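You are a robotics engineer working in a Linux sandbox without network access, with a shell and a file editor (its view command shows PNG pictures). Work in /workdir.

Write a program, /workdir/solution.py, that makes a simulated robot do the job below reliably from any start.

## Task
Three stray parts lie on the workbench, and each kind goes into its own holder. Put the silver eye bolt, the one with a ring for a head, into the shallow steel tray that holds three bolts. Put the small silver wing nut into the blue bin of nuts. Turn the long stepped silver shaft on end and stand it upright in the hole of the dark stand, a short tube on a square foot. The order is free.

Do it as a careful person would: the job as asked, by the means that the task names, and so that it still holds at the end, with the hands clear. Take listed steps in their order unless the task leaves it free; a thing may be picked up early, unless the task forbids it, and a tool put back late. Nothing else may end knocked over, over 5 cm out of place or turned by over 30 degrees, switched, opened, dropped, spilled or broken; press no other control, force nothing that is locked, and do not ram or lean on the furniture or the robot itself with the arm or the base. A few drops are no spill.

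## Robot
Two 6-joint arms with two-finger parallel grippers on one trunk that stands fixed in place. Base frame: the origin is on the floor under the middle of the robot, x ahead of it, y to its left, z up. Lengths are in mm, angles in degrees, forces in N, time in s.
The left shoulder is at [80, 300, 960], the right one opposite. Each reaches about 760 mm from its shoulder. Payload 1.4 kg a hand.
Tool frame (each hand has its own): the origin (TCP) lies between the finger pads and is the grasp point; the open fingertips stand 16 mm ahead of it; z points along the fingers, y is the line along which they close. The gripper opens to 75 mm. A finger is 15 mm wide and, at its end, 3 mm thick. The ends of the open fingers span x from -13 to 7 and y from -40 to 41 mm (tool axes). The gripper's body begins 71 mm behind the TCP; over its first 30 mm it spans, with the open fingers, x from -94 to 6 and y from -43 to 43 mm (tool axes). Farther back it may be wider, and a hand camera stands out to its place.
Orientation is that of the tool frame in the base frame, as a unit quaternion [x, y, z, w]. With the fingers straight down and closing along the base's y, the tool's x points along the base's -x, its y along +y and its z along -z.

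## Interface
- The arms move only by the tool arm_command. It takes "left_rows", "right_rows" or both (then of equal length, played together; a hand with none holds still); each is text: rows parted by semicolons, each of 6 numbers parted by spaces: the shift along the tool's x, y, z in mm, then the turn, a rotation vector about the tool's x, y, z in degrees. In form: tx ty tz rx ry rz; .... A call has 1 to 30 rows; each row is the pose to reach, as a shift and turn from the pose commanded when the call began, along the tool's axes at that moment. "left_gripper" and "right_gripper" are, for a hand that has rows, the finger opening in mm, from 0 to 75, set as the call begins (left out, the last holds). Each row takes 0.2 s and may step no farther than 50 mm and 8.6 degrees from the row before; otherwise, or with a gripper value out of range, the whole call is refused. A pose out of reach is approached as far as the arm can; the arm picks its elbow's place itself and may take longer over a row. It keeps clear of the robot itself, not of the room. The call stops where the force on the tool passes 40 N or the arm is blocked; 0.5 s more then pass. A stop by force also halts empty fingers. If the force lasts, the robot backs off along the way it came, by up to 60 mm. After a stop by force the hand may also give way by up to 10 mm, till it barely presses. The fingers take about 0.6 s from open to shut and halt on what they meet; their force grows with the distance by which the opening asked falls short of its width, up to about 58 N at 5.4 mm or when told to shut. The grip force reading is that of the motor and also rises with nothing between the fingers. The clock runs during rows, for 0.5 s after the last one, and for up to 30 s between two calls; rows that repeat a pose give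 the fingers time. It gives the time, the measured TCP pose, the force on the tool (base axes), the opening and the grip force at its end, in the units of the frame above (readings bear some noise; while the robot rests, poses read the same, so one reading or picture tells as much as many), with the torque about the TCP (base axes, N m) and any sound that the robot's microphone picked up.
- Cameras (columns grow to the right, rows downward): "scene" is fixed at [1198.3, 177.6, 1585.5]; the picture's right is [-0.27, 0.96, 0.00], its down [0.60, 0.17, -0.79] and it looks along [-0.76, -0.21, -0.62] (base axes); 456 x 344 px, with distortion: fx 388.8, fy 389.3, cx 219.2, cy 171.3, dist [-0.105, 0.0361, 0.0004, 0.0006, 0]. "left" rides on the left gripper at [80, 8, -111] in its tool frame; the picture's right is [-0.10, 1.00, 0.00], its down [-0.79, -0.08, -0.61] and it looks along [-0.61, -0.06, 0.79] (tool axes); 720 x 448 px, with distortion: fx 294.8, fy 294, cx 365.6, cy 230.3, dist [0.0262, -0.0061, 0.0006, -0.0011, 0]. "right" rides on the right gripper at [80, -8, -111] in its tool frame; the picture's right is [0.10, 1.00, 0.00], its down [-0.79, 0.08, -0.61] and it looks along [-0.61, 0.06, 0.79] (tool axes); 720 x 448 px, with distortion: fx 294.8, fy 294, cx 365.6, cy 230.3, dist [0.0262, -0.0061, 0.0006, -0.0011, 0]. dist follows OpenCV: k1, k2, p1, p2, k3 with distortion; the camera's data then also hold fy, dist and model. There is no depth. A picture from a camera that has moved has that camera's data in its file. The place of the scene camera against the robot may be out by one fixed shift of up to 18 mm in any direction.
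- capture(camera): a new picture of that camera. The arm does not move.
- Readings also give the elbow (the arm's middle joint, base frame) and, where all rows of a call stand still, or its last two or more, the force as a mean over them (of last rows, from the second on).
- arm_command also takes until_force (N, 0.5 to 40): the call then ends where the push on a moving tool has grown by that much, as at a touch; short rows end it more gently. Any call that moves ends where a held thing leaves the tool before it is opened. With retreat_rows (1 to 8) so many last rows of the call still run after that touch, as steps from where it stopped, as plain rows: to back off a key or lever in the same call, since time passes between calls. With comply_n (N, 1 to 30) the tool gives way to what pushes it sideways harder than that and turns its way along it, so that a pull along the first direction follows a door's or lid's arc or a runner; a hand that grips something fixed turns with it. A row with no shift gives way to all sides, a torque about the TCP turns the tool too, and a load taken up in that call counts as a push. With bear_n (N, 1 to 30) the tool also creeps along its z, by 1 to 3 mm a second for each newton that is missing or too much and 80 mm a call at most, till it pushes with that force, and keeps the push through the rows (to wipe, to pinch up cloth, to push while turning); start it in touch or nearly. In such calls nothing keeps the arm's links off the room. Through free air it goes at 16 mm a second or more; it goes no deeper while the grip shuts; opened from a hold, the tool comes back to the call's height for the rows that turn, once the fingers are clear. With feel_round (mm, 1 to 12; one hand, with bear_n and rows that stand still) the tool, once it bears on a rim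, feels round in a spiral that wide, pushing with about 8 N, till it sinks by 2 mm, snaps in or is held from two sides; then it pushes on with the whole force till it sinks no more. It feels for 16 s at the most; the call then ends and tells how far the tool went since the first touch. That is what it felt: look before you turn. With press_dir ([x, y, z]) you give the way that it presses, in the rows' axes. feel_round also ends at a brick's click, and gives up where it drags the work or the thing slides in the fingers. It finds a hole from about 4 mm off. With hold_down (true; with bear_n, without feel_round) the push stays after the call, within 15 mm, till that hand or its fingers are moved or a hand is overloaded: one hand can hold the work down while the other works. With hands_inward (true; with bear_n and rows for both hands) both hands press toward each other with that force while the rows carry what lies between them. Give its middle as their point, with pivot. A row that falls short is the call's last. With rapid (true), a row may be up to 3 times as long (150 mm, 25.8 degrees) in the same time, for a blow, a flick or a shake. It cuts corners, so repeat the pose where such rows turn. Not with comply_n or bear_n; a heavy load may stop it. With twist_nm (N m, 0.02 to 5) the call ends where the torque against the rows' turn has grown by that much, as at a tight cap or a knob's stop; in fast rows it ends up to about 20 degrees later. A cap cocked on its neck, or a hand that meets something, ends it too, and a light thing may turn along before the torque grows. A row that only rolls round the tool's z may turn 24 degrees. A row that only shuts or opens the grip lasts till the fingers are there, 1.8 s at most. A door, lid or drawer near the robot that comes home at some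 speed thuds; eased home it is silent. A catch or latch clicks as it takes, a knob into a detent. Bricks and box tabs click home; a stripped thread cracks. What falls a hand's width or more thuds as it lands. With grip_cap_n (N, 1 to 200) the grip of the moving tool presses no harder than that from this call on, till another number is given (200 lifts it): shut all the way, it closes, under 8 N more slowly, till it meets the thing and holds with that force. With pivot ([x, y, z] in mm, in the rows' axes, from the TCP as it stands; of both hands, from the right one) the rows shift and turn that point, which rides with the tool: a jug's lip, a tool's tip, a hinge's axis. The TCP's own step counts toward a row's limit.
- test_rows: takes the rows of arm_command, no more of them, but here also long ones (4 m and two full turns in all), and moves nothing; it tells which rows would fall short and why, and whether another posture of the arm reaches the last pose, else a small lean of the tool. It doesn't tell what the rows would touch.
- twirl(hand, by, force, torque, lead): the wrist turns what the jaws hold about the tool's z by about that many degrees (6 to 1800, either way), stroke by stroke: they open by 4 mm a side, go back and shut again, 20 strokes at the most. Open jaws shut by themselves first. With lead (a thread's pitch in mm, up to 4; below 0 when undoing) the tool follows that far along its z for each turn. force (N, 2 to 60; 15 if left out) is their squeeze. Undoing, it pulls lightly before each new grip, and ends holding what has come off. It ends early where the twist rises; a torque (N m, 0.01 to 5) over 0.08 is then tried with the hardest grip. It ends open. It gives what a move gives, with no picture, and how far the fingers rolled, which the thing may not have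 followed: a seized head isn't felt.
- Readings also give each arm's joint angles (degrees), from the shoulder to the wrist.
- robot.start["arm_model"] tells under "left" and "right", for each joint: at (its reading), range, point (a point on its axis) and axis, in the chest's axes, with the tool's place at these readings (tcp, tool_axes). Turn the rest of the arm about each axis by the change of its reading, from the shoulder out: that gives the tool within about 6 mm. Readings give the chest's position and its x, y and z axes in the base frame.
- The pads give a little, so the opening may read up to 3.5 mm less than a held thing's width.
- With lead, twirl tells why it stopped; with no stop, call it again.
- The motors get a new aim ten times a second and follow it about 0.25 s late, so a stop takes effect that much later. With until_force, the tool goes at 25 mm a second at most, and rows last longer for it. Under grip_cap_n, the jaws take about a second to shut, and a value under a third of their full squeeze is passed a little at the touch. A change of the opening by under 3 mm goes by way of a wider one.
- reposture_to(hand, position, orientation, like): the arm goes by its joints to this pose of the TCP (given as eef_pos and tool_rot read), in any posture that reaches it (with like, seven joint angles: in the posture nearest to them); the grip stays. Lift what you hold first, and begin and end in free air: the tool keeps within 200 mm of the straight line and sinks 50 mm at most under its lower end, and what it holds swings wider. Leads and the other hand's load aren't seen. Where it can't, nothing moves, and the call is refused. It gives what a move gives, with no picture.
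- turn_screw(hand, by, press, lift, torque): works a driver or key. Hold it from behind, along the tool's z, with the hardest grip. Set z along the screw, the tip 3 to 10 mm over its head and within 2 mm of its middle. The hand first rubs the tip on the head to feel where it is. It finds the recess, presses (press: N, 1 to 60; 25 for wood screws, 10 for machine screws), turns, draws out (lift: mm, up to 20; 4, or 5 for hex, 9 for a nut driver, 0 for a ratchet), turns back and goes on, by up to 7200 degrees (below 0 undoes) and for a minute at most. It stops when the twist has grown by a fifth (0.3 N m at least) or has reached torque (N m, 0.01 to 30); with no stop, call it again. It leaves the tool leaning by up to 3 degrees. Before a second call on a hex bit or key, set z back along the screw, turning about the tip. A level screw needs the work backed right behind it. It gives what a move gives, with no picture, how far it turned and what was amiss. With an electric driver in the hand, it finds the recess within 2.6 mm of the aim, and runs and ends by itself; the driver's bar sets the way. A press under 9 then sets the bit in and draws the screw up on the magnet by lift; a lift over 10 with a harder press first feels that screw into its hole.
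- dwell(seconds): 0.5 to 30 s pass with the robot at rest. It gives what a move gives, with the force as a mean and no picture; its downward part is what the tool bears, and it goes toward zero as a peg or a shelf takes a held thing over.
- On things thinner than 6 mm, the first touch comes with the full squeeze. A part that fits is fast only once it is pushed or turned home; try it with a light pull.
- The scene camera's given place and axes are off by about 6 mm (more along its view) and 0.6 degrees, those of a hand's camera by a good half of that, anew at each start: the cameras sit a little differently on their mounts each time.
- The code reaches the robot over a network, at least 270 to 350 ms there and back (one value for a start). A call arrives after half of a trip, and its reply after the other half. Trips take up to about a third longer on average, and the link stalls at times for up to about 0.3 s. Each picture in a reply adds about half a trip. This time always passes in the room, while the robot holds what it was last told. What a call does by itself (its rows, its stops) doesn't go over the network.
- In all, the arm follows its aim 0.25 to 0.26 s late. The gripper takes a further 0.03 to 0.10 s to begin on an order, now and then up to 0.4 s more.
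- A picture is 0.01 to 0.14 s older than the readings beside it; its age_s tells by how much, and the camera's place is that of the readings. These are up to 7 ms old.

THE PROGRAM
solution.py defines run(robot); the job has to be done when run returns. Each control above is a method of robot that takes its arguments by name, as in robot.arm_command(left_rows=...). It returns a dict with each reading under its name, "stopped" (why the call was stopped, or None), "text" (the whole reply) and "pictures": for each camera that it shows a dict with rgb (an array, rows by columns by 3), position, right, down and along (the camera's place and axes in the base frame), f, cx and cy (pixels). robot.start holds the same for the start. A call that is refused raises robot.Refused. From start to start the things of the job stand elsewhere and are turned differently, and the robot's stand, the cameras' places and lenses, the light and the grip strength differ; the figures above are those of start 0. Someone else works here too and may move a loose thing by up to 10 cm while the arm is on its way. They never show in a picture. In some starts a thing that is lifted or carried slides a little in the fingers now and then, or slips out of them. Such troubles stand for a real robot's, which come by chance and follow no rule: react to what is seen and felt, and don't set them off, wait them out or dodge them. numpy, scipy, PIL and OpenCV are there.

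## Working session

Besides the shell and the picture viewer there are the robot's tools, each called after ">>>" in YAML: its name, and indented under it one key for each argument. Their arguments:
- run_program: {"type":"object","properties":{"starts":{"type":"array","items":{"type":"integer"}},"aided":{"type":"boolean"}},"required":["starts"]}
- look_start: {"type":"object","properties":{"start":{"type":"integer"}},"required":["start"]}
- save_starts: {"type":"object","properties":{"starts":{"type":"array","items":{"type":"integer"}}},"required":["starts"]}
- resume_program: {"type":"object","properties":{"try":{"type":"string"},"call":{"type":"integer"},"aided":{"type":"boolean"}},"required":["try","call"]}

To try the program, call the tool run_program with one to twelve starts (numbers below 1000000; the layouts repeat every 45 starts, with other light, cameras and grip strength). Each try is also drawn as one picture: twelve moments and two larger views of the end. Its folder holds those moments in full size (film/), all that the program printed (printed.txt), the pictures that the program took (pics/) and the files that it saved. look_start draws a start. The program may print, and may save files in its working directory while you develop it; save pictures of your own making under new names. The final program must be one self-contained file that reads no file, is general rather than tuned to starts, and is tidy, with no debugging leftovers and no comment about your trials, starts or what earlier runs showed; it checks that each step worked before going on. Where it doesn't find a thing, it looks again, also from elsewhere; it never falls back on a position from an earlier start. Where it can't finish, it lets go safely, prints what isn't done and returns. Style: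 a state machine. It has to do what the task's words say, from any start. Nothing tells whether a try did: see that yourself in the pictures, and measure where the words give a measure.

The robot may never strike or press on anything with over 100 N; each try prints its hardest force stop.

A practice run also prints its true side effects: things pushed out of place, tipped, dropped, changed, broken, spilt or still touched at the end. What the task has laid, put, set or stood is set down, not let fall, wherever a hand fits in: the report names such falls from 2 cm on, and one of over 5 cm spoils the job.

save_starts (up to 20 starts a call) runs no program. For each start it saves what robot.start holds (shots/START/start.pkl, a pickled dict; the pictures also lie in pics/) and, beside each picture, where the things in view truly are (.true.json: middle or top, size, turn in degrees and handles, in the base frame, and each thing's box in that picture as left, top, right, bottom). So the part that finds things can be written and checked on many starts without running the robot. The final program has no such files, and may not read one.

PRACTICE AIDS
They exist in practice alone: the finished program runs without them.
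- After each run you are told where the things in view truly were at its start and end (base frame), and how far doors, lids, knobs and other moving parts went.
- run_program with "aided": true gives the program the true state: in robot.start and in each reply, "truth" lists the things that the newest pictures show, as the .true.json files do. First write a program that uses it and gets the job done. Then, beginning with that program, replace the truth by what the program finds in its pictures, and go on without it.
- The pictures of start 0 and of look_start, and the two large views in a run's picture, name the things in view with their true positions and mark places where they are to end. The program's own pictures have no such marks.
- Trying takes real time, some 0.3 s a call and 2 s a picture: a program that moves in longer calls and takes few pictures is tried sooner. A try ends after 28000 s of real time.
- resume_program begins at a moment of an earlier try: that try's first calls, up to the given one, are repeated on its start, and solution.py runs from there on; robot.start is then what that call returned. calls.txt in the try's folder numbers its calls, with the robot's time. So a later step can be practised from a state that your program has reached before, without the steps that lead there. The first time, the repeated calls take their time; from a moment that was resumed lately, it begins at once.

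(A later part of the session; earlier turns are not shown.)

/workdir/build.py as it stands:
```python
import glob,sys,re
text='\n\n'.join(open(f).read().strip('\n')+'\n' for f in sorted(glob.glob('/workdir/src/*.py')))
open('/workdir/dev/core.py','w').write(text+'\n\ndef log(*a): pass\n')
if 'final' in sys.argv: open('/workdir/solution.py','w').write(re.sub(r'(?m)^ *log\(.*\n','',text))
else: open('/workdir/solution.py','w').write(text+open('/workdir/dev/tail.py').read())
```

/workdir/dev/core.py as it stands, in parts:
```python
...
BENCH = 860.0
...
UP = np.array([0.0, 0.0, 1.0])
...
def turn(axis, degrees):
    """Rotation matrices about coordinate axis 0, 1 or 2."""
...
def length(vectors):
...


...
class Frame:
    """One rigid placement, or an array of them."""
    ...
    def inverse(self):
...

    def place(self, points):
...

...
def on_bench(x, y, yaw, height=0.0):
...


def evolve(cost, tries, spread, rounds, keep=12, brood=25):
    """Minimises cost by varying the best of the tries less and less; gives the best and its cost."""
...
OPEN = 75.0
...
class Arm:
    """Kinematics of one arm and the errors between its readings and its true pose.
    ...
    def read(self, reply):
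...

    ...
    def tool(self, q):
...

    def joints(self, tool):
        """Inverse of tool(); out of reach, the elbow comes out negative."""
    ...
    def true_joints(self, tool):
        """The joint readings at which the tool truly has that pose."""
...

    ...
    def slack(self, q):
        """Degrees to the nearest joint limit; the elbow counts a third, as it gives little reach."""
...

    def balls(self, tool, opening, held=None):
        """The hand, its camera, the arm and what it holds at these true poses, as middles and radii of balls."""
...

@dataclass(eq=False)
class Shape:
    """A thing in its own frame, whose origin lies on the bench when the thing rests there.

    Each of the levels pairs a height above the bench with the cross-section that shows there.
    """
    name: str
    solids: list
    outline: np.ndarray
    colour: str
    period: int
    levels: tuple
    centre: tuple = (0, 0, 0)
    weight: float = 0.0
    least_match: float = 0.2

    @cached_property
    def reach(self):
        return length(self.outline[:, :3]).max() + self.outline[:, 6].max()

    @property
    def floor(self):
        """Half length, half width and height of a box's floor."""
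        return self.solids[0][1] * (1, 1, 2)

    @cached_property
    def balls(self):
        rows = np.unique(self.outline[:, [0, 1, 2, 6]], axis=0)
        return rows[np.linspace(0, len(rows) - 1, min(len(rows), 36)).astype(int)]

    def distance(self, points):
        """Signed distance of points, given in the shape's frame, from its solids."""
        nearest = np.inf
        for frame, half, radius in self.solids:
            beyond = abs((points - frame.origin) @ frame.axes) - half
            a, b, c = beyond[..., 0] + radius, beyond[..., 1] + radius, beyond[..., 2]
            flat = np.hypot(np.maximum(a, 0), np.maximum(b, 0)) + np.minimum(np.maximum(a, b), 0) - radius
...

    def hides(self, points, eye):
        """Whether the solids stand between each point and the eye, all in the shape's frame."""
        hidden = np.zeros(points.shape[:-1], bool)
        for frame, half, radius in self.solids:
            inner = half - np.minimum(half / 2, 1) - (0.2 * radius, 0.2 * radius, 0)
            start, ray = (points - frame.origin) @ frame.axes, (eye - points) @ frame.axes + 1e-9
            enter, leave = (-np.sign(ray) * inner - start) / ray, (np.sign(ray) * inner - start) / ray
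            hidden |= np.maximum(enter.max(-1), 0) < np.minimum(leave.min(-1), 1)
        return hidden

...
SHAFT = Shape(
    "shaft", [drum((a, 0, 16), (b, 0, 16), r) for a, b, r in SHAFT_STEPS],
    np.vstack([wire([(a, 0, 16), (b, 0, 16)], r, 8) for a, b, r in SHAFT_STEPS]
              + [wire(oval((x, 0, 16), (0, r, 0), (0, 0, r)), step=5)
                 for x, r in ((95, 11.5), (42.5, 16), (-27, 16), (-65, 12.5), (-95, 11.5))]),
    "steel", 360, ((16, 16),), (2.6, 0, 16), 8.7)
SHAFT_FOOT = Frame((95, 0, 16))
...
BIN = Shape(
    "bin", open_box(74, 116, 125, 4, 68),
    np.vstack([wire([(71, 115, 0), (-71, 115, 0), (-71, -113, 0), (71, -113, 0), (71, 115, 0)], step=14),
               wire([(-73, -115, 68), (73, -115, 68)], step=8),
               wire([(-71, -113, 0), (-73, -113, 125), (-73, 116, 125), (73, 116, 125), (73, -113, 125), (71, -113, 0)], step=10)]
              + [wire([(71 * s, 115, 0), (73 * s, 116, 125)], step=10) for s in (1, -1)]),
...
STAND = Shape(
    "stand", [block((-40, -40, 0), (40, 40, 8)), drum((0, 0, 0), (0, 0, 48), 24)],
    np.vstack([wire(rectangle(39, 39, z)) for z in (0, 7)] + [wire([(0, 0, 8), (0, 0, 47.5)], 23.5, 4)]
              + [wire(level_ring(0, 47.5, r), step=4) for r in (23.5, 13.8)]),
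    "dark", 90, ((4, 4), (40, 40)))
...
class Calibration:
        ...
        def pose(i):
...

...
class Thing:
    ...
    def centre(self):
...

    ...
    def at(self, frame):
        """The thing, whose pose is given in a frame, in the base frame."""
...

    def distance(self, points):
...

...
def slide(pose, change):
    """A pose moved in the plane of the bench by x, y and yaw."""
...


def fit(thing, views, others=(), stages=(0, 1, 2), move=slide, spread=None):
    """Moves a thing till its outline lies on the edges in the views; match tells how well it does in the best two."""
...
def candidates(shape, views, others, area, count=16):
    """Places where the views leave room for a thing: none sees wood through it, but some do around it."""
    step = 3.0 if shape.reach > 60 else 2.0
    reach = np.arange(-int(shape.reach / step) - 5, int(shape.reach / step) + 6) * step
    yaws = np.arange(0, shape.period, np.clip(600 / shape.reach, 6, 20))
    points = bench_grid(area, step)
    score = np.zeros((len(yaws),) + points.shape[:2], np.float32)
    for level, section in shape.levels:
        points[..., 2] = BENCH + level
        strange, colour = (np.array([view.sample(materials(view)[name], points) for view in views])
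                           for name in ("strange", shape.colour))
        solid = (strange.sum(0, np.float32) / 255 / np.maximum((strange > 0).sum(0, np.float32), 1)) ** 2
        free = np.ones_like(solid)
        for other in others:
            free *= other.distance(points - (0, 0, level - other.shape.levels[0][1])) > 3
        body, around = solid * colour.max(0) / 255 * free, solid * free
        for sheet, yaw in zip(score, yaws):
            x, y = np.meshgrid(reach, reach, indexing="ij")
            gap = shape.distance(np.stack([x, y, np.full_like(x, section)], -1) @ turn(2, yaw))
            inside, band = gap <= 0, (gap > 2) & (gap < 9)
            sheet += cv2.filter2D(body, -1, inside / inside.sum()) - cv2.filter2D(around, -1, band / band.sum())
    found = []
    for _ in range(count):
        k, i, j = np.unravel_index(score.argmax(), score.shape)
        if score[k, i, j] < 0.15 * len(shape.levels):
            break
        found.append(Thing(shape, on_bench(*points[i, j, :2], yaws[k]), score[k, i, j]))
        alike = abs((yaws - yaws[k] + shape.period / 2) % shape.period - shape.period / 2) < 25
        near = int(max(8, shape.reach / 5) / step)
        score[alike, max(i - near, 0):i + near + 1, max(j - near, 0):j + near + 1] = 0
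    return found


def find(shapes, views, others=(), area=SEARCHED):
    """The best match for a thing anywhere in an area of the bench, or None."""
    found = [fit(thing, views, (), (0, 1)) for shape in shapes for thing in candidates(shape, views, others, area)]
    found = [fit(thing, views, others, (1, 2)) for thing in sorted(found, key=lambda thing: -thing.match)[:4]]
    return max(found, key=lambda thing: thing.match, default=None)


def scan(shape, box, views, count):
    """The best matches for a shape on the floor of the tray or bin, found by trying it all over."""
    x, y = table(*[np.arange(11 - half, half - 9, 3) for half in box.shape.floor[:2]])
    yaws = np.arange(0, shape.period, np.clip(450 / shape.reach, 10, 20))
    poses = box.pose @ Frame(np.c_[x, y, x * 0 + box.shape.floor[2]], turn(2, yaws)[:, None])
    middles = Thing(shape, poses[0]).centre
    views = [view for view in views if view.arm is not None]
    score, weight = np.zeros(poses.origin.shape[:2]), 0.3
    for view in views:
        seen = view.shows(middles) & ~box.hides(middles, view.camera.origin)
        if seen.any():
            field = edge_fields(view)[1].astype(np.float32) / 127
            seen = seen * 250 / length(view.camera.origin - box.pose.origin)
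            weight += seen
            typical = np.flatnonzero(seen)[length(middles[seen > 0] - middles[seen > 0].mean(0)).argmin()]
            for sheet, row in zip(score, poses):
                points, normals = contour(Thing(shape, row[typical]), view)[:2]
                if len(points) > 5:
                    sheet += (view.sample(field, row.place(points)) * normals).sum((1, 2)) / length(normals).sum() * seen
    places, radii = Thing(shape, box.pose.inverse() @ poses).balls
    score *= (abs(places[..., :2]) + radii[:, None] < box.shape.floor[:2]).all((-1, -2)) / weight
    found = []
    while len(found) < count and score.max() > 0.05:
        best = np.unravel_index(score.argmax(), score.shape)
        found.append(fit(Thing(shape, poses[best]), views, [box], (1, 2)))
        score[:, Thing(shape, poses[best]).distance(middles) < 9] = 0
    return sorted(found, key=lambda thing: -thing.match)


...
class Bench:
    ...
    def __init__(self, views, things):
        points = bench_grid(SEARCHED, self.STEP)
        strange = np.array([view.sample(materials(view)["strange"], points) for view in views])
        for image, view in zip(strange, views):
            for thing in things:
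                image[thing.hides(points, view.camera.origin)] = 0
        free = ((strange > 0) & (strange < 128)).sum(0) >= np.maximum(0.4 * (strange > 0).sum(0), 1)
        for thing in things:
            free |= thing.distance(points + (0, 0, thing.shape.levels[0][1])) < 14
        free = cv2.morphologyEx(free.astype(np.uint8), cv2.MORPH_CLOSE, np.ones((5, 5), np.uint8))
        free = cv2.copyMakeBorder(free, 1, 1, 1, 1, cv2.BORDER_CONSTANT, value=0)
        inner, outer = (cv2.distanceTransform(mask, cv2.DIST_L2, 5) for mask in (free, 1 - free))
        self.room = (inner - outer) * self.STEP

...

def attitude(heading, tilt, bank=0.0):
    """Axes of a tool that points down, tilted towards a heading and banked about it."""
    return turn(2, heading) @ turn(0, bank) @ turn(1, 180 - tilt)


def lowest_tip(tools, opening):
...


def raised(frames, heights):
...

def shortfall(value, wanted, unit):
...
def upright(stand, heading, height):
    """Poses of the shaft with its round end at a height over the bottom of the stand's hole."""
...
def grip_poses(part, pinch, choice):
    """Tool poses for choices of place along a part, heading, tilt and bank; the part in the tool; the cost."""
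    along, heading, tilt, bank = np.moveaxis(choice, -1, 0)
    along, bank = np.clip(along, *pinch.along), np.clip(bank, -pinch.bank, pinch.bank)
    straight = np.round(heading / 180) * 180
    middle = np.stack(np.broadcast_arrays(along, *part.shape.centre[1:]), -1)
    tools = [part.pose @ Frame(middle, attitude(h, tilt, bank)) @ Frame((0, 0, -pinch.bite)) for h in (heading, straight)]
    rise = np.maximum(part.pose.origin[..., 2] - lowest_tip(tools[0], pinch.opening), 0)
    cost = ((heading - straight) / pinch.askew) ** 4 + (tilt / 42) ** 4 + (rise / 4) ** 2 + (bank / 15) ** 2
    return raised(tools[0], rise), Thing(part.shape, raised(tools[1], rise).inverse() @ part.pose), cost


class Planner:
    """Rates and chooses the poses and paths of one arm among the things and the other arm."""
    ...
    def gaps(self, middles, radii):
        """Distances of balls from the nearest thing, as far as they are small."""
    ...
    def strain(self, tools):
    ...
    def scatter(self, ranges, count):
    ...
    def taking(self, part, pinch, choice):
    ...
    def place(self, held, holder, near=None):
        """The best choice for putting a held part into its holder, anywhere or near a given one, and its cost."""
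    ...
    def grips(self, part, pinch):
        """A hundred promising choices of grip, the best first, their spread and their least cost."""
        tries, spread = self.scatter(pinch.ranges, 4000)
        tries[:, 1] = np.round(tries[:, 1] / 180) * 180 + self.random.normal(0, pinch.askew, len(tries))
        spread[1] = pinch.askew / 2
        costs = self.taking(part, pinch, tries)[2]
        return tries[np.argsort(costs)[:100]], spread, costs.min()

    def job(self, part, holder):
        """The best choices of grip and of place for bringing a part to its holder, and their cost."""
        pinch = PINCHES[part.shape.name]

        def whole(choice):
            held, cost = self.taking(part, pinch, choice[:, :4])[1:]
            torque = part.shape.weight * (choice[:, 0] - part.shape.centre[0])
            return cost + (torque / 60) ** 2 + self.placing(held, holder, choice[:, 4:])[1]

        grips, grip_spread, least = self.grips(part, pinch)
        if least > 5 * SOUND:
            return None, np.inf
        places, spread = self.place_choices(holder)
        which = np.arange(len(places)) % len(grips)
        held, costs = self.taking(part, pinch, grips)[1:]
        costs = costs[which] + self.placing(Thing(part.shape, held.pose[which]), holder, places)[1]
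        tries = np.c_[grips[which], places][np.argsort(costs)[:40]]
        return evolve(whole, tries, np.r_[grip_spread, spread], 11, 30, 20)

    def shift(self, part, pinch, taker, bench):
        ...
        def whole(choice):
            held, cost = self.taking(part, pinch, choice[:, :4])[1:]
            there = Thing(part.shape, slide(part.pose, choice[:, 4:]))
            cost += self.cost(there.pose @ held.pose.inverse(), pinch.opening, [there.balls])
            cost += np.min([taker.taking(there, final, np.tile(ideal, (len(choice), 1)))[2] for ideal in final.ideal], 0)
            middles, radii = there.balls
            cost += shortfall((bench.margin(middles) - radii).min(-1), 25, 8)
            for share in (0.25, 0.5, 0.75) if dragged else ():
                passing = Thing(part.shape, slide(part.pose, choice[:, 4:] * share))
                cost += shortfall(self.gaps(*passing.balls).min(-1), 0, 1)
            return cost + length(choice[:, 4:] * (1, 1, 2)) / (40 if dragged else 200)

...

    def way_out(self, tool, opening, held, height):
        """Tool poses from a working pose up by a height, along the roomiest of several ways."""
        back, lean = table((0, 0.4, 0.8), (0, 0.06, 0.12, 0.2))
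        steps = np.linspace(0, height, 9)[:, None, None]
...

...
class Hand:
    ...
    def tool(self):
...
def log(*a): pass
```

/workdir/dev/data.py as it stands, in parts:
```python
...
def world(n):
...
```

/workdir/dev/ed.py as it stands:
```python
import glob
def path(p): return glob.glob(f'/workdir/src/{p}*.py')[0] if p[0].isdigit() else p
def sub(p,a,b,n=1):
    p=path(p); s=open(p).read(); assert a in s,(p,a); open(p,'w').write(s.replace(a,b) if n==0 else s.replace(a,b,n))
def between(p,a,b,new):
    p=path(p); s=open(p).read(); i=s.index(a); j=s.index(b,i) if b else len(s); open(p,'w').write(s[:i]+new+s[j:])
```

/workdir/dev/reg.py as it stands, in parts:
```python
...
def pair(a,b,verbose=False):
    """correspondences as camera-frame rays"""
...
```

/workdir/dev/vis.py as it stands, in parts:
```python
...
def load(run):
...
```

```bash
cd /workdir && cp -r src /tmp/src_014 && dev/py - <<'E'
from ed import *
# ---- things
sub('40','''    def hides(self, points, eye):
        return self.shape.hides''','''    def beside(self, points):
        """Signed distance of points from the thing as seen from above."""
        return self.distance(points * (1, 1, 0) + (0, 0, BENCH + self.shape.levels[0][1]))

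    def hides(self, points, eye):
        return self.shape.hides''')
sub('40','free *= other.distance(points - (0, 0, level - other.shape.levels[0][1])) > 3','free *= other.beside(points) > 3')
sub('40','free |= thing.distance(points + (0, 0, thing.shape.levels[0][1])) < 14','free |= thing.beside(points) < 14')
sub('40','''        if score[k, i, j] < 0.15 * len(shape.levels):
            break
        found.append(Thing(shape, on_bench(*points[i, j, :2], yaws[k]), score[k, i, j]))''','''        if score[k, i, j] < 0.15 * len(shape.levels):
            break
        found.append((Thing(shape, on_bench(*points[i, j, :2], yaws[k])), score[k, i, j] / len(shape.levels)))''')
sub('40','"""Places where the views leave room for a thing: none sees wood through it, but some do around it."""','"""Places where no view sees wood through a thing but some do around it, each with its score."""')
between('40','def find(shapes','def scan(','''def find(shapes, views, others, area, bench=None):
    """The best match for a thing in an area, clear of the others and, if that is known, on the bench; or None."""
    def ranked(found):
        found = [(thing, score) for thing, score in found
                 if all(np.mean(other.beside(thing.balls[0]) < 0) < 0.15 for other in others)
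                 and (bench is None or bench.margin(thing.centre[None, None]) > 0)]
        return sorted(found, key=lambda pair: -pair[0].match - 0.3 * pair[1])

    found = ranked((fit(thing, views, (), (0, 1)), score)
                   for shape in shapes for thing, score in candidates(shape, views, others, area))
    found = ranked((fit(thing, views, others, (1, 2)), score) for thing, score in found[:4])
    return found[0][0] if found and found[0][0].match > found[0][0].shape.least_match else None


''')
sub('25','''((16, 16),), (2.6, 0, 16), 8.7)''','''((16, 16),), (2.6, 0, 16), 8.7, 0.18)''')
# ---- plan
between('50','@dataclass(eq=False)\nclass Pinch','def attitude','''@dataclass(eq=False)
class Pinch:
    """How a thing may be gripped across the x axis of a site on it, and which grips suit its job best."""
    opening: float
    widths: tuple
    along: tuple
    bite: float
    askew: float
    bank: float = 0.0
    ideal: tuple = ((8, 0, 28, 0), (8, 180, 28, 0))
    site: Frame = Frame()
    period: float = 180

    @property
    def ranges(self):
        return [self.along, (-90, 270), (-35, 60), (-self.bank, self.bank)]

    @property
    def loose(self):
        return self.widths[1] + 6


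PINCHES = {"eye bolt": Pinch(40, (4, 10), (5, 16), 12, 30), "wing nut": Pinch(44, (7, 16), (0, 0), 9, 32),
           "shaft": Pinch(46, (23, 38), (-10, 3), 1, 2, 10, ((2, 180, -8, 0), (2, 180, -8, -3)))}
SHIFT_PINCHES = {
    "eye bolt": [PINCHES["eye bolt"]], "wing nut": [PINCHES["wing nut"]],
    "shaft": [PINCHES["shaft"], Pinch(42, (21, 28), (58, 80), 2, 3, 15)],
    "stand": [Pinch(OPEN, (42, 52), (0, 0), 4, 2, 5, site=Frame((0, 0, 36)), period=1)],
    "bin": [Pinch(44, (1, 8), (-half, half), 6, 3, 3, site=Frame((x, y, 113), turn(2, yaw)))
            for x, y, yaw, half in ((0, 114, 0, 48), (72, 0, 90, 85), (-72, 0, 90, 85))]}
HOLDERS = {"eye bolt": "tray", "wing nut": "bin", "shaft": "stand"}
HOLE_BOTTOM, HOLE_DEPTH = 8.0, 40.0
SOUND, HOPELESS = 8.0, 40.0


''')
sub('50','''    straight = np.round(heading / 180) * 180
    middle = np.stack(np.broadcast_arrays(along, *part.shape.centre[1:]), -1)
    tools = [part.pose @ Frame(middle, attitude(h, tilt, bank)) @ Frame((0, 0, -pinch.bite)) for h in (heading, straight)]
''','''    straight = np.round(heading / pinch.period) * pinch.period
    middle = np.stack(np.broadcast_arrays(along, *part.shape.centre[1:]), -1)
    tools = [part.pose @ pinch.site @ Frame(middle, attitude(angle, tilt, bank)) @ Frame((0, 0, -pinch.bite))
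             for angle in (heading, straight)]
''')
sub('50','tries[:, 1] = np.round(tries[:, 1] / 180) * 180 + self.random.normal(0, pinch.askew, len(tries))\n        spread[1] = pinch.askew / 2',
 'tries[:, 1] = np.round(tries[:, 1] / pinch.period) * pinch.period + self.random.normal(0, pinch.askew, len(tries))\n        spread[1] = pinch.askew / 2 + 10 / pinch.period')
sub('50','least > 5 * SOUND','least > HOPELESS',0)
sub('50','''            middles, radii = there.balls
            cost += shortfall((bench.margin(middles) - radii).min(-1), 25, 8)
''','''            middles, radii = there.balls
            margin = (bench.margin(middles) - radii).min(-1)
            cost += shortfall(margin, 25, 8) + shortfall(margin, 8, 0.5)
''')
sub('50','''    def way_out(self''','''    def draw(self, holder, pinch, move):
        """The best choice of grip for sliding a holder by x, y and yaw, and its cost."""
        there = Thing(holder.shape, slide(holder.pose, move))

        def whole(choice):
            tools, held, cost = self.taking(holder, pinch, choice)
            middles, radii = self.arm.balls(tools, pinch.opening)
            cost += shortfall((holder.distance(middles) - radii).min(-1), 10, 3)
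            return cost + self.cost(there.pose @ held.pose.inverse(), pinch.opening)

        choice, cost = evolve(whole, *self.grips(holder, pinch)[:2], 8)
        return np.r_[choice, move], cost + shortfall(self.gaps(*there.balls).min(), 5, 2)

    def way_out(self''')
E
python build.py && dev/py - <<'E'
from data import *
import copy
for n in (2,3,7,9,11,14,17,19,21,28,31,32):
    T,C,A=world(n); T.pop('eye bolt',0); T.pop('wing nut',0); t0=time.time()
    other=A['right'].balls(Frame((380,-330,1080),attitude(0,25)),75)
    held=grip_poses(T['shaft'],PINCHES['shaft'],np.array(PINCHES['shaft'].ideal[0],float))[1]
    out=[]
    a=A['left']; u=(a.base-T['stand'].centre)*(1,1,0); u/=length(u)
    for d in (0,20,28,36):
        b=copy.copy(a); b.base=a.base-u*d
        out.append(Planner(b,[t for k,t in T.items() if k!='shaft']+C,other).place(held,T['stand'])[1])
    P=Planner(a,[t for k,t in T.items() if k!='stand']+C,other)
    c,cost=P.draw(T['stand'],SHIFT_PINCHES['stand'][0],u*32)
    print(n,np.array(out),'draw',c,'%.1f'%cost,'t%.0f'%(time.time()-t0),flush=True)
E
```

```text
2 [0.7 0.  0.  0. ] draw [  0.  173.9  60.4  -5.1 -30.5   9.6   0. ] 189.7 t2
3 [0. 0. 0. 0.] draw [  0.  129.6  61.   -5.2 -28.7  14.1   0. ] 169.4 t2
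7 [0. 0. 0. 0.] draw [  0.  186.   64.    5.1 -30.4   9.9   0. ] 76.7 t2
9 [0. 0. 0. 0.] draw [  0.   46.5  60.5  -5.  -28.8  14.    0. ] 179.6 t2
11 [163.9   0.1   0.    0. ] draw [  0.  178.   79.9  -0.1 -30.6   9.4   0. ] 213.8 t2
14 [39.8  0.   0.   0. ] draw [  0.   35.9  77.8   2.5 -29.9  11.4   0. ] 212.3 t2
17 [30.3  0.   0.   0. ] draw [  0.   74.8  76.3  -1.6 -30.4  10.    0. ] 211.3 t3
19 [209.7  18.7   0.2   0. ] draw [  0.  168.9  85.2  -2.4 -29.   13.5   0. ] 218.5 t2
21 [45.4  0.   0.   0. ] draw [  0.   68.9  78.6  -0.1 -30.6   9.5   0. ] 212.8 t2
28 [39.  0.  0.  0.] draw [  0.  -89.8  77.7  -1.1 -31.3   6.7   0. ] 212.2 t2
31 [1.7 0.  0.  0. ] draw [  0.   62.9  60.8   5.8 -30.8   8.6   0. ] 191.1 t2
32 [221.2  28.2   1.1   0. ] draw [  0.  139.7  87.3   0.7 -30.6   9.5   0. ] 220.8 t2
```

```bash
cd /workdir && dev/py - <<'E'
from data import *
T,C,A=world(32); a=A['left']; print(a.links,a.hand,a.offset,a.base,a.limits)
for z in (36,44,52):
  for tilt in (50,55,60,65,70,75,80):
    r=np.arange(650,800,1.0)
    for flip in (0,180):
        tools=Frame(np.c_[a.base[0]+r,r*0+a.base[1],r*0+860+z],attitude(0,tilt)@turn(2,flip))@Frame((0,0,-8))
        s=a.slack(a.true_joints(tools))
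        m,ra=a.balls(tools[50],75)
        print(z,tilt,flip,'reach',r[s>4].max() if (s>4).any() else None,r[s>0].max() if (s>0).any() else None,'low %.0f'%((m[:,2]-ra-860).min()),end=' | ')
    print()
E
```

```text
[264.  252.3  74. ] [ 44.    0.  166.3] 20.000249998437518 [ 60.2 300.2 960. ] [[-148.   173. ]
 [ -88.   118. ]
 [   0.   161.3]
 [ -74.2  101.8]
 [ -88.6   87.4]
 [-118.   118. ]]
36 50 0 reach 678.0 681.0 low 27 | 36 50 180 reach None None low 12 | 
36 55 0 reach 698.0 701.0 low 21 | 36 55 180 reach None None low 4 | 
36 60 0 reach 716.0 719.0 low 8 | 36 60 180 reach None None low -5 | 
36 65 0 reach 733.0 736.0 low -5 | 36 65 180 reach None None low -15 | 
36 70 0 reach 747.0 750.0 low -19 | 36 70 180 reach None None low -26 | 
36 75 0 reach 759.0 762.0 low -31 | 36 75 180 reach None None low -36 | 
36 80 0 reach 769.0 772.0 low -44 | 36 80 180 reach None None low -45 | 
44 50 0 reach 676.0 679.0 low 35 | 44 50 180 reach None None low 20 | 
44 55 0 reach 696.0 699.0 low 29 | 44 55 180 reach None None low 12 | 
44 60 0 reach 715.0 718.0 low 16 | 44 60 180 reach None None low 3 | 
44 65 0 reach 732.0 735.0 low 3 | 44 65 180 reach None None low -7 | 
44 70 0 reach 746.0 749.0 low -11 | 44 70 180 reach None None low -18 | 
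44 75 0 reach 759.0 762.0 low -23 | 44 75 180 reach None None low -28 | 
44 80 0 reach 769.0 772.0 low -36 | 44 80 180 reach None None low -37 | 
52 50 0 reach 674.0 677.0 low 43 | 52 50 180 reach None None low 28 | 
52 55 0 reach 694.0 697.0 low 37 | 52 55 180 reach None None low 20 | 
52 60 0 reach 713.0 716.0 low 24 | 52 60 180 reach None None low 11 | 
52 65 0 reach 730.0 733.0 low 11 | 52 65 180 reach None None low 1 | 
52 70 0 reach 745.0 748.0 low -3 | 52 70 180 reach None None low -10 | 
52 75 0 reach 758.0 761.0 low -15 | 52 75 180 reach None None low -20 | 
52 80 0 reach 768.0 771.0 low -28 | 52 80 180 reach None None low -29 | 
```

```bash
cd /workdir && dev/py - <<'E'
from data import *
for run in ('013_start2','014_start1','014_start0'):
    L=pickle.load(open(f'/workdir/runs/{run}/log.pkl','rb')); st=L[0][2]; a=Arm(st,'left')
    print(run,np.array(st['arm_model']['left']['range']).tolist())
    rows=[]
    for n,k,r in L[1:]:
        if 'left_eef_pos' in r:
            q=a.joints(a.read(r)); j=np.array(r['left_joint angles'])[[0,1,3,4,5,6]]
            cmd=a.joints(Frame(k['position'],Rotation.from_quat(k['orientation']).as_matrix())) if n=='reposture_to' else q*0
            rows.append(np.r_[q[2],q-j,cmd[2],r['left_joint angles'][2]])
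    rows=np.array(rows); rows=rows[np.argsort(rows[:,0])]
    print(rows[[0,3,8,15,-20,-1]])
E
```

```text
013_start2 [[-148.0, 173.0], [-88.0, 118.0], [0.0, 0.0], [2.0, 175.0], [-88.0, 88.0], [2.0, 178.0], [-118.0, 118.0]]
[[  23.3  -46.    -0.2  -13.3   13.4  -73.8  132.5    0.     0. ]
 [  26.2  -45.6   -0.1  -13.7   13.7  -73.2  132.8    0.     0. ]
 [  27.1  -47.2    0.1  -13.9   13.8 -143.1   -1.8   24.2    0. ]
 [  29.3  -44.6    0.1  -13.8   13.8  -74.   132.8    0.     0. ]
 [  58.4  -22.2    0.   -13.9   13.9 -102.5 -175.7   55.7    0. ]
 [  77.2   -0.4    0.   -13.7   13.7  -90.5    0.8    0.     0. ]]
014_start1 [[-148.0, 173.0], [-88.0, 118.0], [0.0, 0.0], [2.0, 175.0], [-88.0, 88.0], [2.0, 178.0], [-118.0, 118.0]]
[[ 26.7 -35.8   0.1 -14.1  14.  -68.9  -3.9  24.6   0. ]
 [ 26.8 -43.2   0.3 -14.3  14.2 -61.7 130.3   0.    0. ]
 [ 28.2 -35.8  -0.1 -13.6  13.6 -68.8  -3.1  25.6   0. ]
 [ 31.1 -23.8   0.1 -13.8  13.8 -67.6 -41.   28.1   0. ]
 [ 57.7 -28.1  -0.  -13.8  13.7 -57.6 159.2   0.    0. ]
 [ 77.2  -0.5  -0.1 -13.8  13.8 -90.7   0.8   0.    0. ]]
014_start0 [[-148.0, 173.0], [-88.0, 118.0], [0.0, 0.0], [2.0, 175.0], [-88.0, 88.0], [2.0, 178.0], [-118.0, 118.0]]
[[ 15.8 -49.    0.3 -14.3  14.1 -62.7 130.    0.    0. ]
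 [ 18.5 -49.   -0.1 -13.4  13.5 -62.3 130.    0.    0. ]
 [ 29.8 -26.8  -0.  -13.7  13.7 -57.2 147.5   0.    0. ]
 [ 34.8 -28.8  -0.2 -13.5  13.5 -56.7 146.8   0.    0. ]
 [ 53.1 -27.6   0.1 -13.9  13.9 -67.    0.1  50.9   0. ]
 [ 76.4 -25.4   0.  -13.9  13.8 -64.9   0.6   0.    0. ]]
```

```bash
cd /workdir && dev/py - <<'E'
from ed import *
between('50','@dataclass(eq=False)\nclass Pinch','def attitude','''@dataclass(eq=False)
class Pinch:
    """How a thing may be gripped across the x axis of a site on it, and which grips suit its job best.

    A choice of grip holds the place along that axis, heading, tilt, bank and how far the tool stays back.
    """
    opening: float
    widths: tuple
    along: tuple
    bite: float
    askew: float
    bank: float = 0.0
    back: float = 0.0
    ideals: tuple = ((8, 0, 28, 0, 0), (8, 180, 28, 0, 0))
    site: Frame = Frame()

    @property
    def ranges(self):
        return [self.along, (-90, 270), (-35, 50), (-self.bank, self.bank), (0, self.back)]

    @property
    def loose(self):
        return self.widths[1] + 6


PINCHES = {
    "eye bolt": Pinch(40, (4, 10), (5, 16), 12, 30),
    "wing nut": Pinch(44, (7, 16), (0, 0), 9, 32),
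    "shaft": Pinch(46, (23, 38), (-8, 3), 1, 2, 10, 7, (
        (2, 180, -8, 0, 0), (2, 180, -8, -3, 0), (-2, 180, -3, -2, 4), (-8, 180, 6, -2, 7)))}
SHIFT_PINCHES = {
    "eye bolt": [PINCHES["eye bolt"]],
    "wing nut": [PINCHES["wing nut"]],
    "shaft": [PINCHES["shaft"], Pinch(42, (21, 28), (58, 80), 2, 3, 15)],
    "bin": [Pinch(44, (1, 8), (-half, half), 6, 3, 3, site=Frame((x, y, 113), turn(2, yaw)))
            for x, y, yaw, half in ((0, 114, 0, 48), (72, 0, 90, 85), (-72, 0, 90, 85))]}
HOLDERS = {"eye bolt": "tray", "wing nut": "bin", "shaft": "stand"}
GRIP, REST = np.s_[..., :5], np.s_[..., 5:]
HOLE_BOTTOM, HOLE_DEPTH, MOST_SLIDE = 8.0, 40.0, 17.0
SOUND, HOPELESS = 8.0, 40.0


''')
between('50','def grip_poses','class Planner','''def grip_poses(thing, pinch, choice):
    """Tool poses for choices of grip, the thing as it then lies in the tool, and the cost of each."""
    along, heading, tilt, bank, back = np.moveaxis(choice, -1, 0)
    along, bank, back = np.clip(along, *pinch.along), np.clip(bank, -pinch.bank, pinch.bank), np.clip(back, 0, pinch.back)
    straight = np.round(heading / 180) * 180
    middle = np.stack(np.broadcast_arrays(along, *thing.shape.centre[1:]), -1)
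    tools = [thing.pose @ pinch.site @ Frame(middle, attitude(angle, tilt, bank)) @ Frame(np.multiply.outer(-pinch.bite - back, UP))
             for angle in (heading, straight)]
    rise = np.maximum(thing.pose.origin[..., 2] - lowest_tip(tools[0], pinch.opening), 0)
    cost = ((heading - straight) / pinch.askew) ** 4 + (tilt / 42) ** 4 + (rise / 4) ** 2 + (bank / 15) ** 2 + (back / 8) ** 2
    return raised(tools[0], rise), Thing(thing.shape, raised(tools[1], rise).inverse() @ thing.pose), cost


''')
between('50','    def placing(self','    def place(self','''    def standing(self, held, stand, choice):
        """Tool poses that stand the held shaft in its hole, for choices of heading and of how far it has to slide."""
        rest = np.clip(choice[:, 1], 0, MOST_SLIDE)
        tools = upright(stand, choice[:, 0], rest) @ held.pose.inverse()
        hover = raised(tools, HOLE_DEPTH + 10 - rest)
        return tools, self.cost(tools, PINCHES["shaft"].opening) + self.strain(hover) + rest / 8

    def placing(self, held, holder, choice):
        """Tool poses that put a held part into its holder, and their cost."""
        return (self.standing if holder.shape is STAND else self.laying)(held, holder, choice)

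    def place_choices(self, holder):
        if holder.shape is STAND:
            return self.scatter([(0, 360), (-10, MOST_SLIDE)], 3000)
        x, y = holder.shape.floor[:2] - 15
        return self.scatter([(-x, x), (-y, y), (-130, 130), (-25, 60), (-40, 40), (-20, 40)], 15000)

''')
between('50','    def grips(self','    def way_out','''    def grips(self, thing, pinch):
        """A hundred promising choices of grip, the best first, their spread and their least cost."""
        tries, spread = self.scatter(pinch.ranges, 4000)
        tries[:, 1] = np.round(tries[:, 1] / 180) * 180 + self.random.normal(0, pinch.askew, len(tries))
        spread[1] = pinch.askew / 2
        costs = self.taking(thing, pinch, tries)[2]
        return tries[np.argsort(costs)[:100]], spread, costs.min()

    def ideals(self, part, holder):
        """The ideal grips on a part, each with the cost of putting the part so held into its holder."""
        pinch = PINCHES[part.shape.name]
        grips = np.array(pinch.ideals, float)
        return [(grip, self.place(grip_poses(part, pinch, grip)[1], holder)[1]) for grip in grips]

    def job(self, part, holder):
        """The best choices of grip and of place for bringing a part to its holder, and their cost."""
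        pinch = PINCHES[part.shape.name]

        def whole(choice):
            held, cost = self.taking(part, pinch, choice[GRIP])[1:]
            torque = part.shape.weight * (choice[:, 0] - part.shape.centre[0])
            return cost + (torque / 60) ** 2 + self.placing(held, holder, choice[REST])[1]

        grips, grip_spread, least = self.grips(part, pinch)
        if least > HOPELESS:
            return None, np.inf
        places, spread = self.place_choices(holder)
        which = np.arange(len(places)) % len(grips)
        held, costs = self.taking(part, pinch, grips)[1:]
        costs = costs[which] + self.placing(Thing(part.shape, held.pose[which]), holder, places)[1]
        tries = np.c_[grips[which], places][np.argsort(costs)[:40]]
        return evolve(whole, tries, np.r_[grip_spread, spread], 11, 30, 20)

    def shift(self, part, pinch, taker, ideals, bench):
        """The best choices of grip and of x, y and yaw for moving a part to where the taker grips it well."""
        dragged, final = part.shape is SHAFT, PINCHES[part.shape.name]
        least_rest = min(rest for grip, rest in ideals)
        ideals = [(grip, rest - least_rest) for grip, rest in ideals if rest < least_rest + 4]

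        def whole(choice):
            held, cost = self.taking(part, pinch, choice[GRIP])[1:]
            there = Thing(part.shape, slide(part.pose, choice[REST]))
            cost += self.cost(there.pose @ held.pose.inverse(), pinch.opening, [there.balls])
            cost += np.min([taker.taking(there, final, np.tile(grip, (len(choice), 1)))[2] + rest for grip, rest in ideals], 0)
            middles, radii = there.balls
            margin = (bench.margin(middles) - radii).min(-1)
            cost += shortfall(margin, 25, 8) + shortfall(margin, 8, 0.5)
            for share in (0.25, 0.5, 0.75) if dragged else ():
                passing = Thing(part.shape, slide(part.pose, choice[REST] * share))
                cost += shortfall(self.gaps(*passing.balls).min(-1), 0, 1)
            return cost + length(choice[REST] * (1, 1, 2)) / (40 if dragged else 200)

        grips, grip_spread, least = self.grips(part, pinch)
        if least > HOPELESS:
            return None, np.inf
        most = np.array((90, 120, 50) if dragged else (150, 220, 90))
        moves, spread = self.scatter(np.c_[-most, most], 2000)
        moves *= self.random.uniform(0.2, 1, (len(moves), 1))
        tries = np.c_[grips[np.arange(len(moves)) % len(grips)], moves]
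        return evolve(whole, tries, np.r_[grip_spread, spread], 9, 15, 20)

    def draw(self, box, pinch, move):
        """The best choice of grip for sliding a box by x, y and yaw, and its cost."""
        there = Thing(box.shape, slide(box.pose, move))

        def whole(choice):
            tools, held, cost = self.taking(box, pinch, choice)
            middles, radii = self.arm.balls(tools, pinch.opening)
            cost += shortfall((box.distance(middles) - radii).min(-1), 10, 3)
            return cost + self.cost(there.pose @ held.pose.inverse(), pinch.opening)

        choice, cost = evolve(whole, *self.grips(box, pinch)[:2], 8)
        return np.r_[choice, move], cost + shortfall(self.gaps(*there.balls).min(), 5, 2)

''')
E
cat > dev/pl.py <<'E'
from data import *
class B:
    def margin(s,p): return np.minimum(p[...,0]-476,780-p[...,0])
for n in map(int,sys.argv[1:]):
    T,C,A=world(n); T.pop('eye bolt',0); T.pop('wing nut',0); t0=time.time()
    other=A['right'].balls(Frame((380,-330,1080),attitude(0,25)),75)
    P=Planner(A['left'],[t for k,t in T.items() if k!='shaft']+C,other)
    I=P.ideals(T['shaft'],T['stand'])
    c,cost=P.shift(T['shaft'],SHIFT_PINCHES['shaft'][1],P,I,B()); s=Thing(SHAFT,slide(T['shaft'].pose,c[5:])); j,jc=P.job(s,T['stand'])
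    print(n,np.array([r for g,r in I]),'shift',c,'%.1f'%cost,'job',j,'%.1f'%jc,'t%.0f'%(time.time()-t0),flush=True)
    held=grip_poses(s,PINCHES['shaft'],j[:5])[1]; tool=P.placing(held,T['stand'],j[None,5:])[0]; q=P.arm.true_joints(tool)[0]
    m,r=P.arm.balls(tool[0],46); print('   q',q,'low %.0f'%((m[:,2]-r).min()-860),'gap %.0f'%P.gaps(m,r).min(),P.arm.true_joints(raised(tool,50-np.clip(j[6],0,17)))[0])
E
python build.py; (dev/py dev/pl.py 0 2 11 14 > /tmp/a.txt &  dev/py dev/pl.py 19 32 28 3 > /tmp/b.txt; wait); cat /tmp/a.txt /tmp/b.txt
```

```text
0 [0.  0.  0.5 2.2] shift [ 70.5   0.4  13.4   1.3   0.  -11.  -81.2  -2.3] 2.1 job [  2.5 179.8  -7.4   0.2   0.2 184.9  -4. ] 0.0 t10
   q [-22.8  54.   52.4  -9.5 -27.7  -3.9] low 12 gap 40 [-22.8  50.8  46.7  -0.6 -27.7  -3.9]
2 [0.3 0.1 0.5 2.2] shift [ 68.8  -0.9  21.6   4.9   0.  -10.5 -79.9  -0.3] 2.4 job [  1.7 179.5  -7.4   0.6   2.2 162.7  -9.1] 0.1 t8
   q [-17.7  64.8  31.4  -0.3  -1.   -0.1] low 13 gap 12 [-17.7  63.9  21.8  10.2  -1.   -0.1]
11 [161.1  47.7   2.2   2. ] shift [ 61.1   0.2  19.8   1.    0.  -10.4 -75.1  -2.1] 2.4 job [  2.6 179.7  -0.8  -1.2   3.4 164.7  11.5] 1.8 t6
   q [-17.2  69.7  25.5  -5.9  -0.7  -0. ] low 10 gap 13 [-17.2  68.7  18.8   1.8  -0.7  -0. ]
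14 [36.6 32.7  0.4  1.9] shift [ 70.8   0.6  21.4   1.3   0.  -10.5 -75.   -2.2] 2.2 job [  1.  180.   -3.   -1.5   3.4 160.5   4.4] 1.0 t7
   q [-20.9  68.4  27.2  -4.1   0.1   0. ] low 10 gap 40 [-20.9  67.5  18.7   5.4   0.1   0. ]
19 [207.3 201.8  37.5   2.2] shift [ 74.1  -0.4  14.8   0.6   0.  -10.2 -71.6  -2.1] 2.6 job [ -3.1 180.1   4.1  -1.    4.2 156.2  18.2] 4.0 t6
   q [-25.1  72.9  21.4 -10.   -0.3   0. ] low 9 gap 40 [-25.1  72.1  15.6  -3.3  -0.3   0. ]
32 [218.8 213.6 154.8   2.3] shift [ 67.2  -0.2  15.5  -0.2   0.  -23.3  -0.7   0. ] 3.8 job [  0.2 180.8   3.5  -6.3   6.5 169.2  17.1] 4.5 t6
   q [-17.2  73.5  20.5  -9.   -0.1   0. ] low 9 gap 18 [-17.2  72.7  14.5  -2.3  -0.1   0. ]
28 [35.9 32.   0.6  2.2] shift [ 73.1   0.1  14.9   1.2   0.   -7.9 -75.6  -0.3] 2.2 job [ -0.6 180.6  -2.4  -0.4   2.7 169.7   6.5] 1.3 t7
   q [-12.6  68.3  27.4  -4.8  -1.9  -0.1] low 10 gap 11 [-12.6  67.3  19.4   4.2  -1.9  -0.1]
3 [0.  0.  0.3 2. ] shift [ 61.6   0.5  34.4   6.6   0.  -28.1   1.2   2. ] 1.5 job [  2.6 180.1  -6.5  -0.   -0.1 158.   -1.7] 0.0 t7
   q [-27.3  62.   38.1  -5.   -5.3  -0.6] low 11 gap 40 [-27.3  59.8  30.8   4.4  -5.3  -0.6]
```

```bash
cd /workdir && cat > /tmp/b.py <<'E'
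from data import *
import copy
for n in map(int,sys.argv[1:]):
    T,C,A=world(n); nut=T.pop('wing nut'); T.pop('eye bolt',0); t0=time.time()
    held=grip_poses(nut,PINCHES['wing nut'],np.array((0,0,20,0,0.)))[1]
    a=A['right']; other=A['left'].balls(Frame((380,330,1080),attitude(0,25)),75)
    u=(a.base-T['bin'].centre)*(1,1,0); u/=length(u); out=[]
    for d in (0,20,35):
        b=copy.copy(a); b.base=a.base-u*d
        P=Planner(b,list(T.values())+C,other); c,cost=P.place(held,T['bin'])
        tool=P.placing(held,T['bin'],c[None])[0]; out.append('%.1f drop %.0f'%(cost,held.at(tool).centre[0,2]-871))
        if cost<1.5: break
    s=''
    if len(out)>1:
        P=Planner(a,[t for k,t in T.items() if k!='bin']+C+[nut],other)
        c,cost=min((P.draw(T['bin'],p,u*35) for p in SHIFT_PINCHES['bin']),key=lambda x:x[1]); s=f'draw {c} {cost:.1f}'
    print(n,out,s,'t%.0f'%(time.time()-t0),flush=True)
E
(dev/py /tmp/b.py $(seq 0 19) > /tmp/a.txt &  dev/py /tmp/b.py $(seq 20 39) > /tmp/b.txt; wait); cat /tmp/a.txt /tmp/b.txt
```

```text
0 ['0.1 drop 4']  t2
1 ['0.1 drop 5']  t3
2 ['0.1 drop 4']  t2
3 ['0.2 drop 4']  t2
4 ['1.0 drop 13']  t2
5 ['0.2 drop 4']  t3
6 ['0.1 drop 4']  t3
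7 ['0.2 drop 5']  t2
8 ['0.1 drop 5']  t2
9 ['0.2 drop 3']  t2
10 ['0.5 drop 10']  t2
11 ['0.1 drop 5']  t2
12 ['0.1 drop 4']  t2
13 ['0.1 drop 5']  t2
14 ['0.1 drop 5']  t2
15 ['0.1 drop 5']  t2
16 ['0.9 drop 13']  t2
17 ['11.2 drop 38', '7.1 drop 24', '5.9 drop 31'] draw [ 40.7 179.7  39.6   2.5   0.  -33.6  -9.7   0. ] 1.1 t6
18 ['0.1 drop 5']  t2
19 ['0.1 drop 5']  t2
20 ['0.1 drop 5']  t2
21 ['0.1 drop 4']  t3
22 ['1.0 drop 13']  t2
23 ['0.6 drop 10']  t2
24 ['1.1 drop 4']  t2
25 ['0.1 drop 3']  t3
26 ['32.3 drop 42', '17.5 drop 36', '13.1 drop 41'] draw [ 31.  179.2  52.8   2.    0.  -34.   -8.1   0. ] 2.5 t5
27 ['6.9 drop 27', '2.1 drop 19', '1.1 drop 13'] draw [ 40.6 179.5  38.8   0.7   0.  -34.7  -4.9   0. ] 1.0 t7
28 ['1.0 drop 4']  t2
29 ['0.6 drop 11']  t2
30 ['0.4 drop 8']  t2
31 ['1.1 drop 13']  t2
32 ['0.1 drop 5']  t2
33 ['0.1 drop 5']  t2
34 ['0.1 drop 4']  t3
35 ['0.1 drop 4']  t2
36 ['0.1 drop 5']  t2
37 ['2.1 drop 17', '0.4 drop 4'] draw [-28.2   1.4  52.9   1.2   0.  -34.   -8.4   0. ] 2.6 t5
38 ['1.4 drop 14']  t2
39 ['0.4 drop 6']  t2
```

```bash
cd /workdir && cat > /tmp/b.py <<'E'
from data import *
import copy
for n in map(int,sys.argv[1:]):
    T,C,A=world(n); nut=T.pop('wing nut'); T.pop('eye bolt',0); t0=time.time()
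    held=grip_poses(nut,PINCHES['wing nut'],np.array((0,0,20,0,0.)))[1]
    for side,oside,y in (('right','left',330),('left','right',-330)):
      a=A[side]; other=A[oside].balls(Frame((380,y,1080),attitude(0,25)),75)
      u=(a.base-T['bin'].centre)*(1,1,0); u/=length(u); out=[]
      for d,yaw in ((0,0),(36,0),(36,22),(36,-22)):
        box=Thing(BIN,slide(T['bin'].pose,u*d+(0,0,yaw)))
        P=Planner(a,[t for k,t in T.items() if k!='bin']+[box]+[c.at(box.pose@T['bin'].pose.inverse()) for c in C[3:]],other); c,cost=P.place(held,box)
        tool=P.placing(held,box,c[None])[0]; out.append('%.1f drop %.0f'%(cost,held.at(tool).centre[0,2]-871))
      print(n,side,out,flush=True)
E
(dev/py /tmp/b.py 17 27 > /tmp/a.txt &  dev/py /tmp/b.py 26 37 > /tmp/b.txt; wait); cat /tmp/a.txt /tmp/b.txt
```

```text
17 right ['11.2 drop 38', '5.7 drop 29', '8.1 drop 30', '2.7 drop 18']
17 left ['63.6 drop 50', '49.1 drop 24', '4.4 drop 27', '69.8 drop 6']
27 right ['6.9 drop 27', '1.3 drop 15', '0.4 drop 7', '1.3 drop 13']
27 left ['53.0 drop 39', '52.0 drop 38', '16.2 drop 52', '62.9 drop 6']
26 right ['32.3 drop 42', '12.8 drop 39', '7.5 drop 25', '9.3 drop 35']
26 left ['52.6 drop 38', '53.5 drop 43', '21.8 drop 56', '62.8 drop 6']
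37 right ['2.1 drop 17', '0.2 drop 4', '1.0 drop 10', '0.1 drop 5']
37 left ['62.4 drop 6', '69.6 drop 19', '68.7 drop 12', '69.7 drop 6']
```

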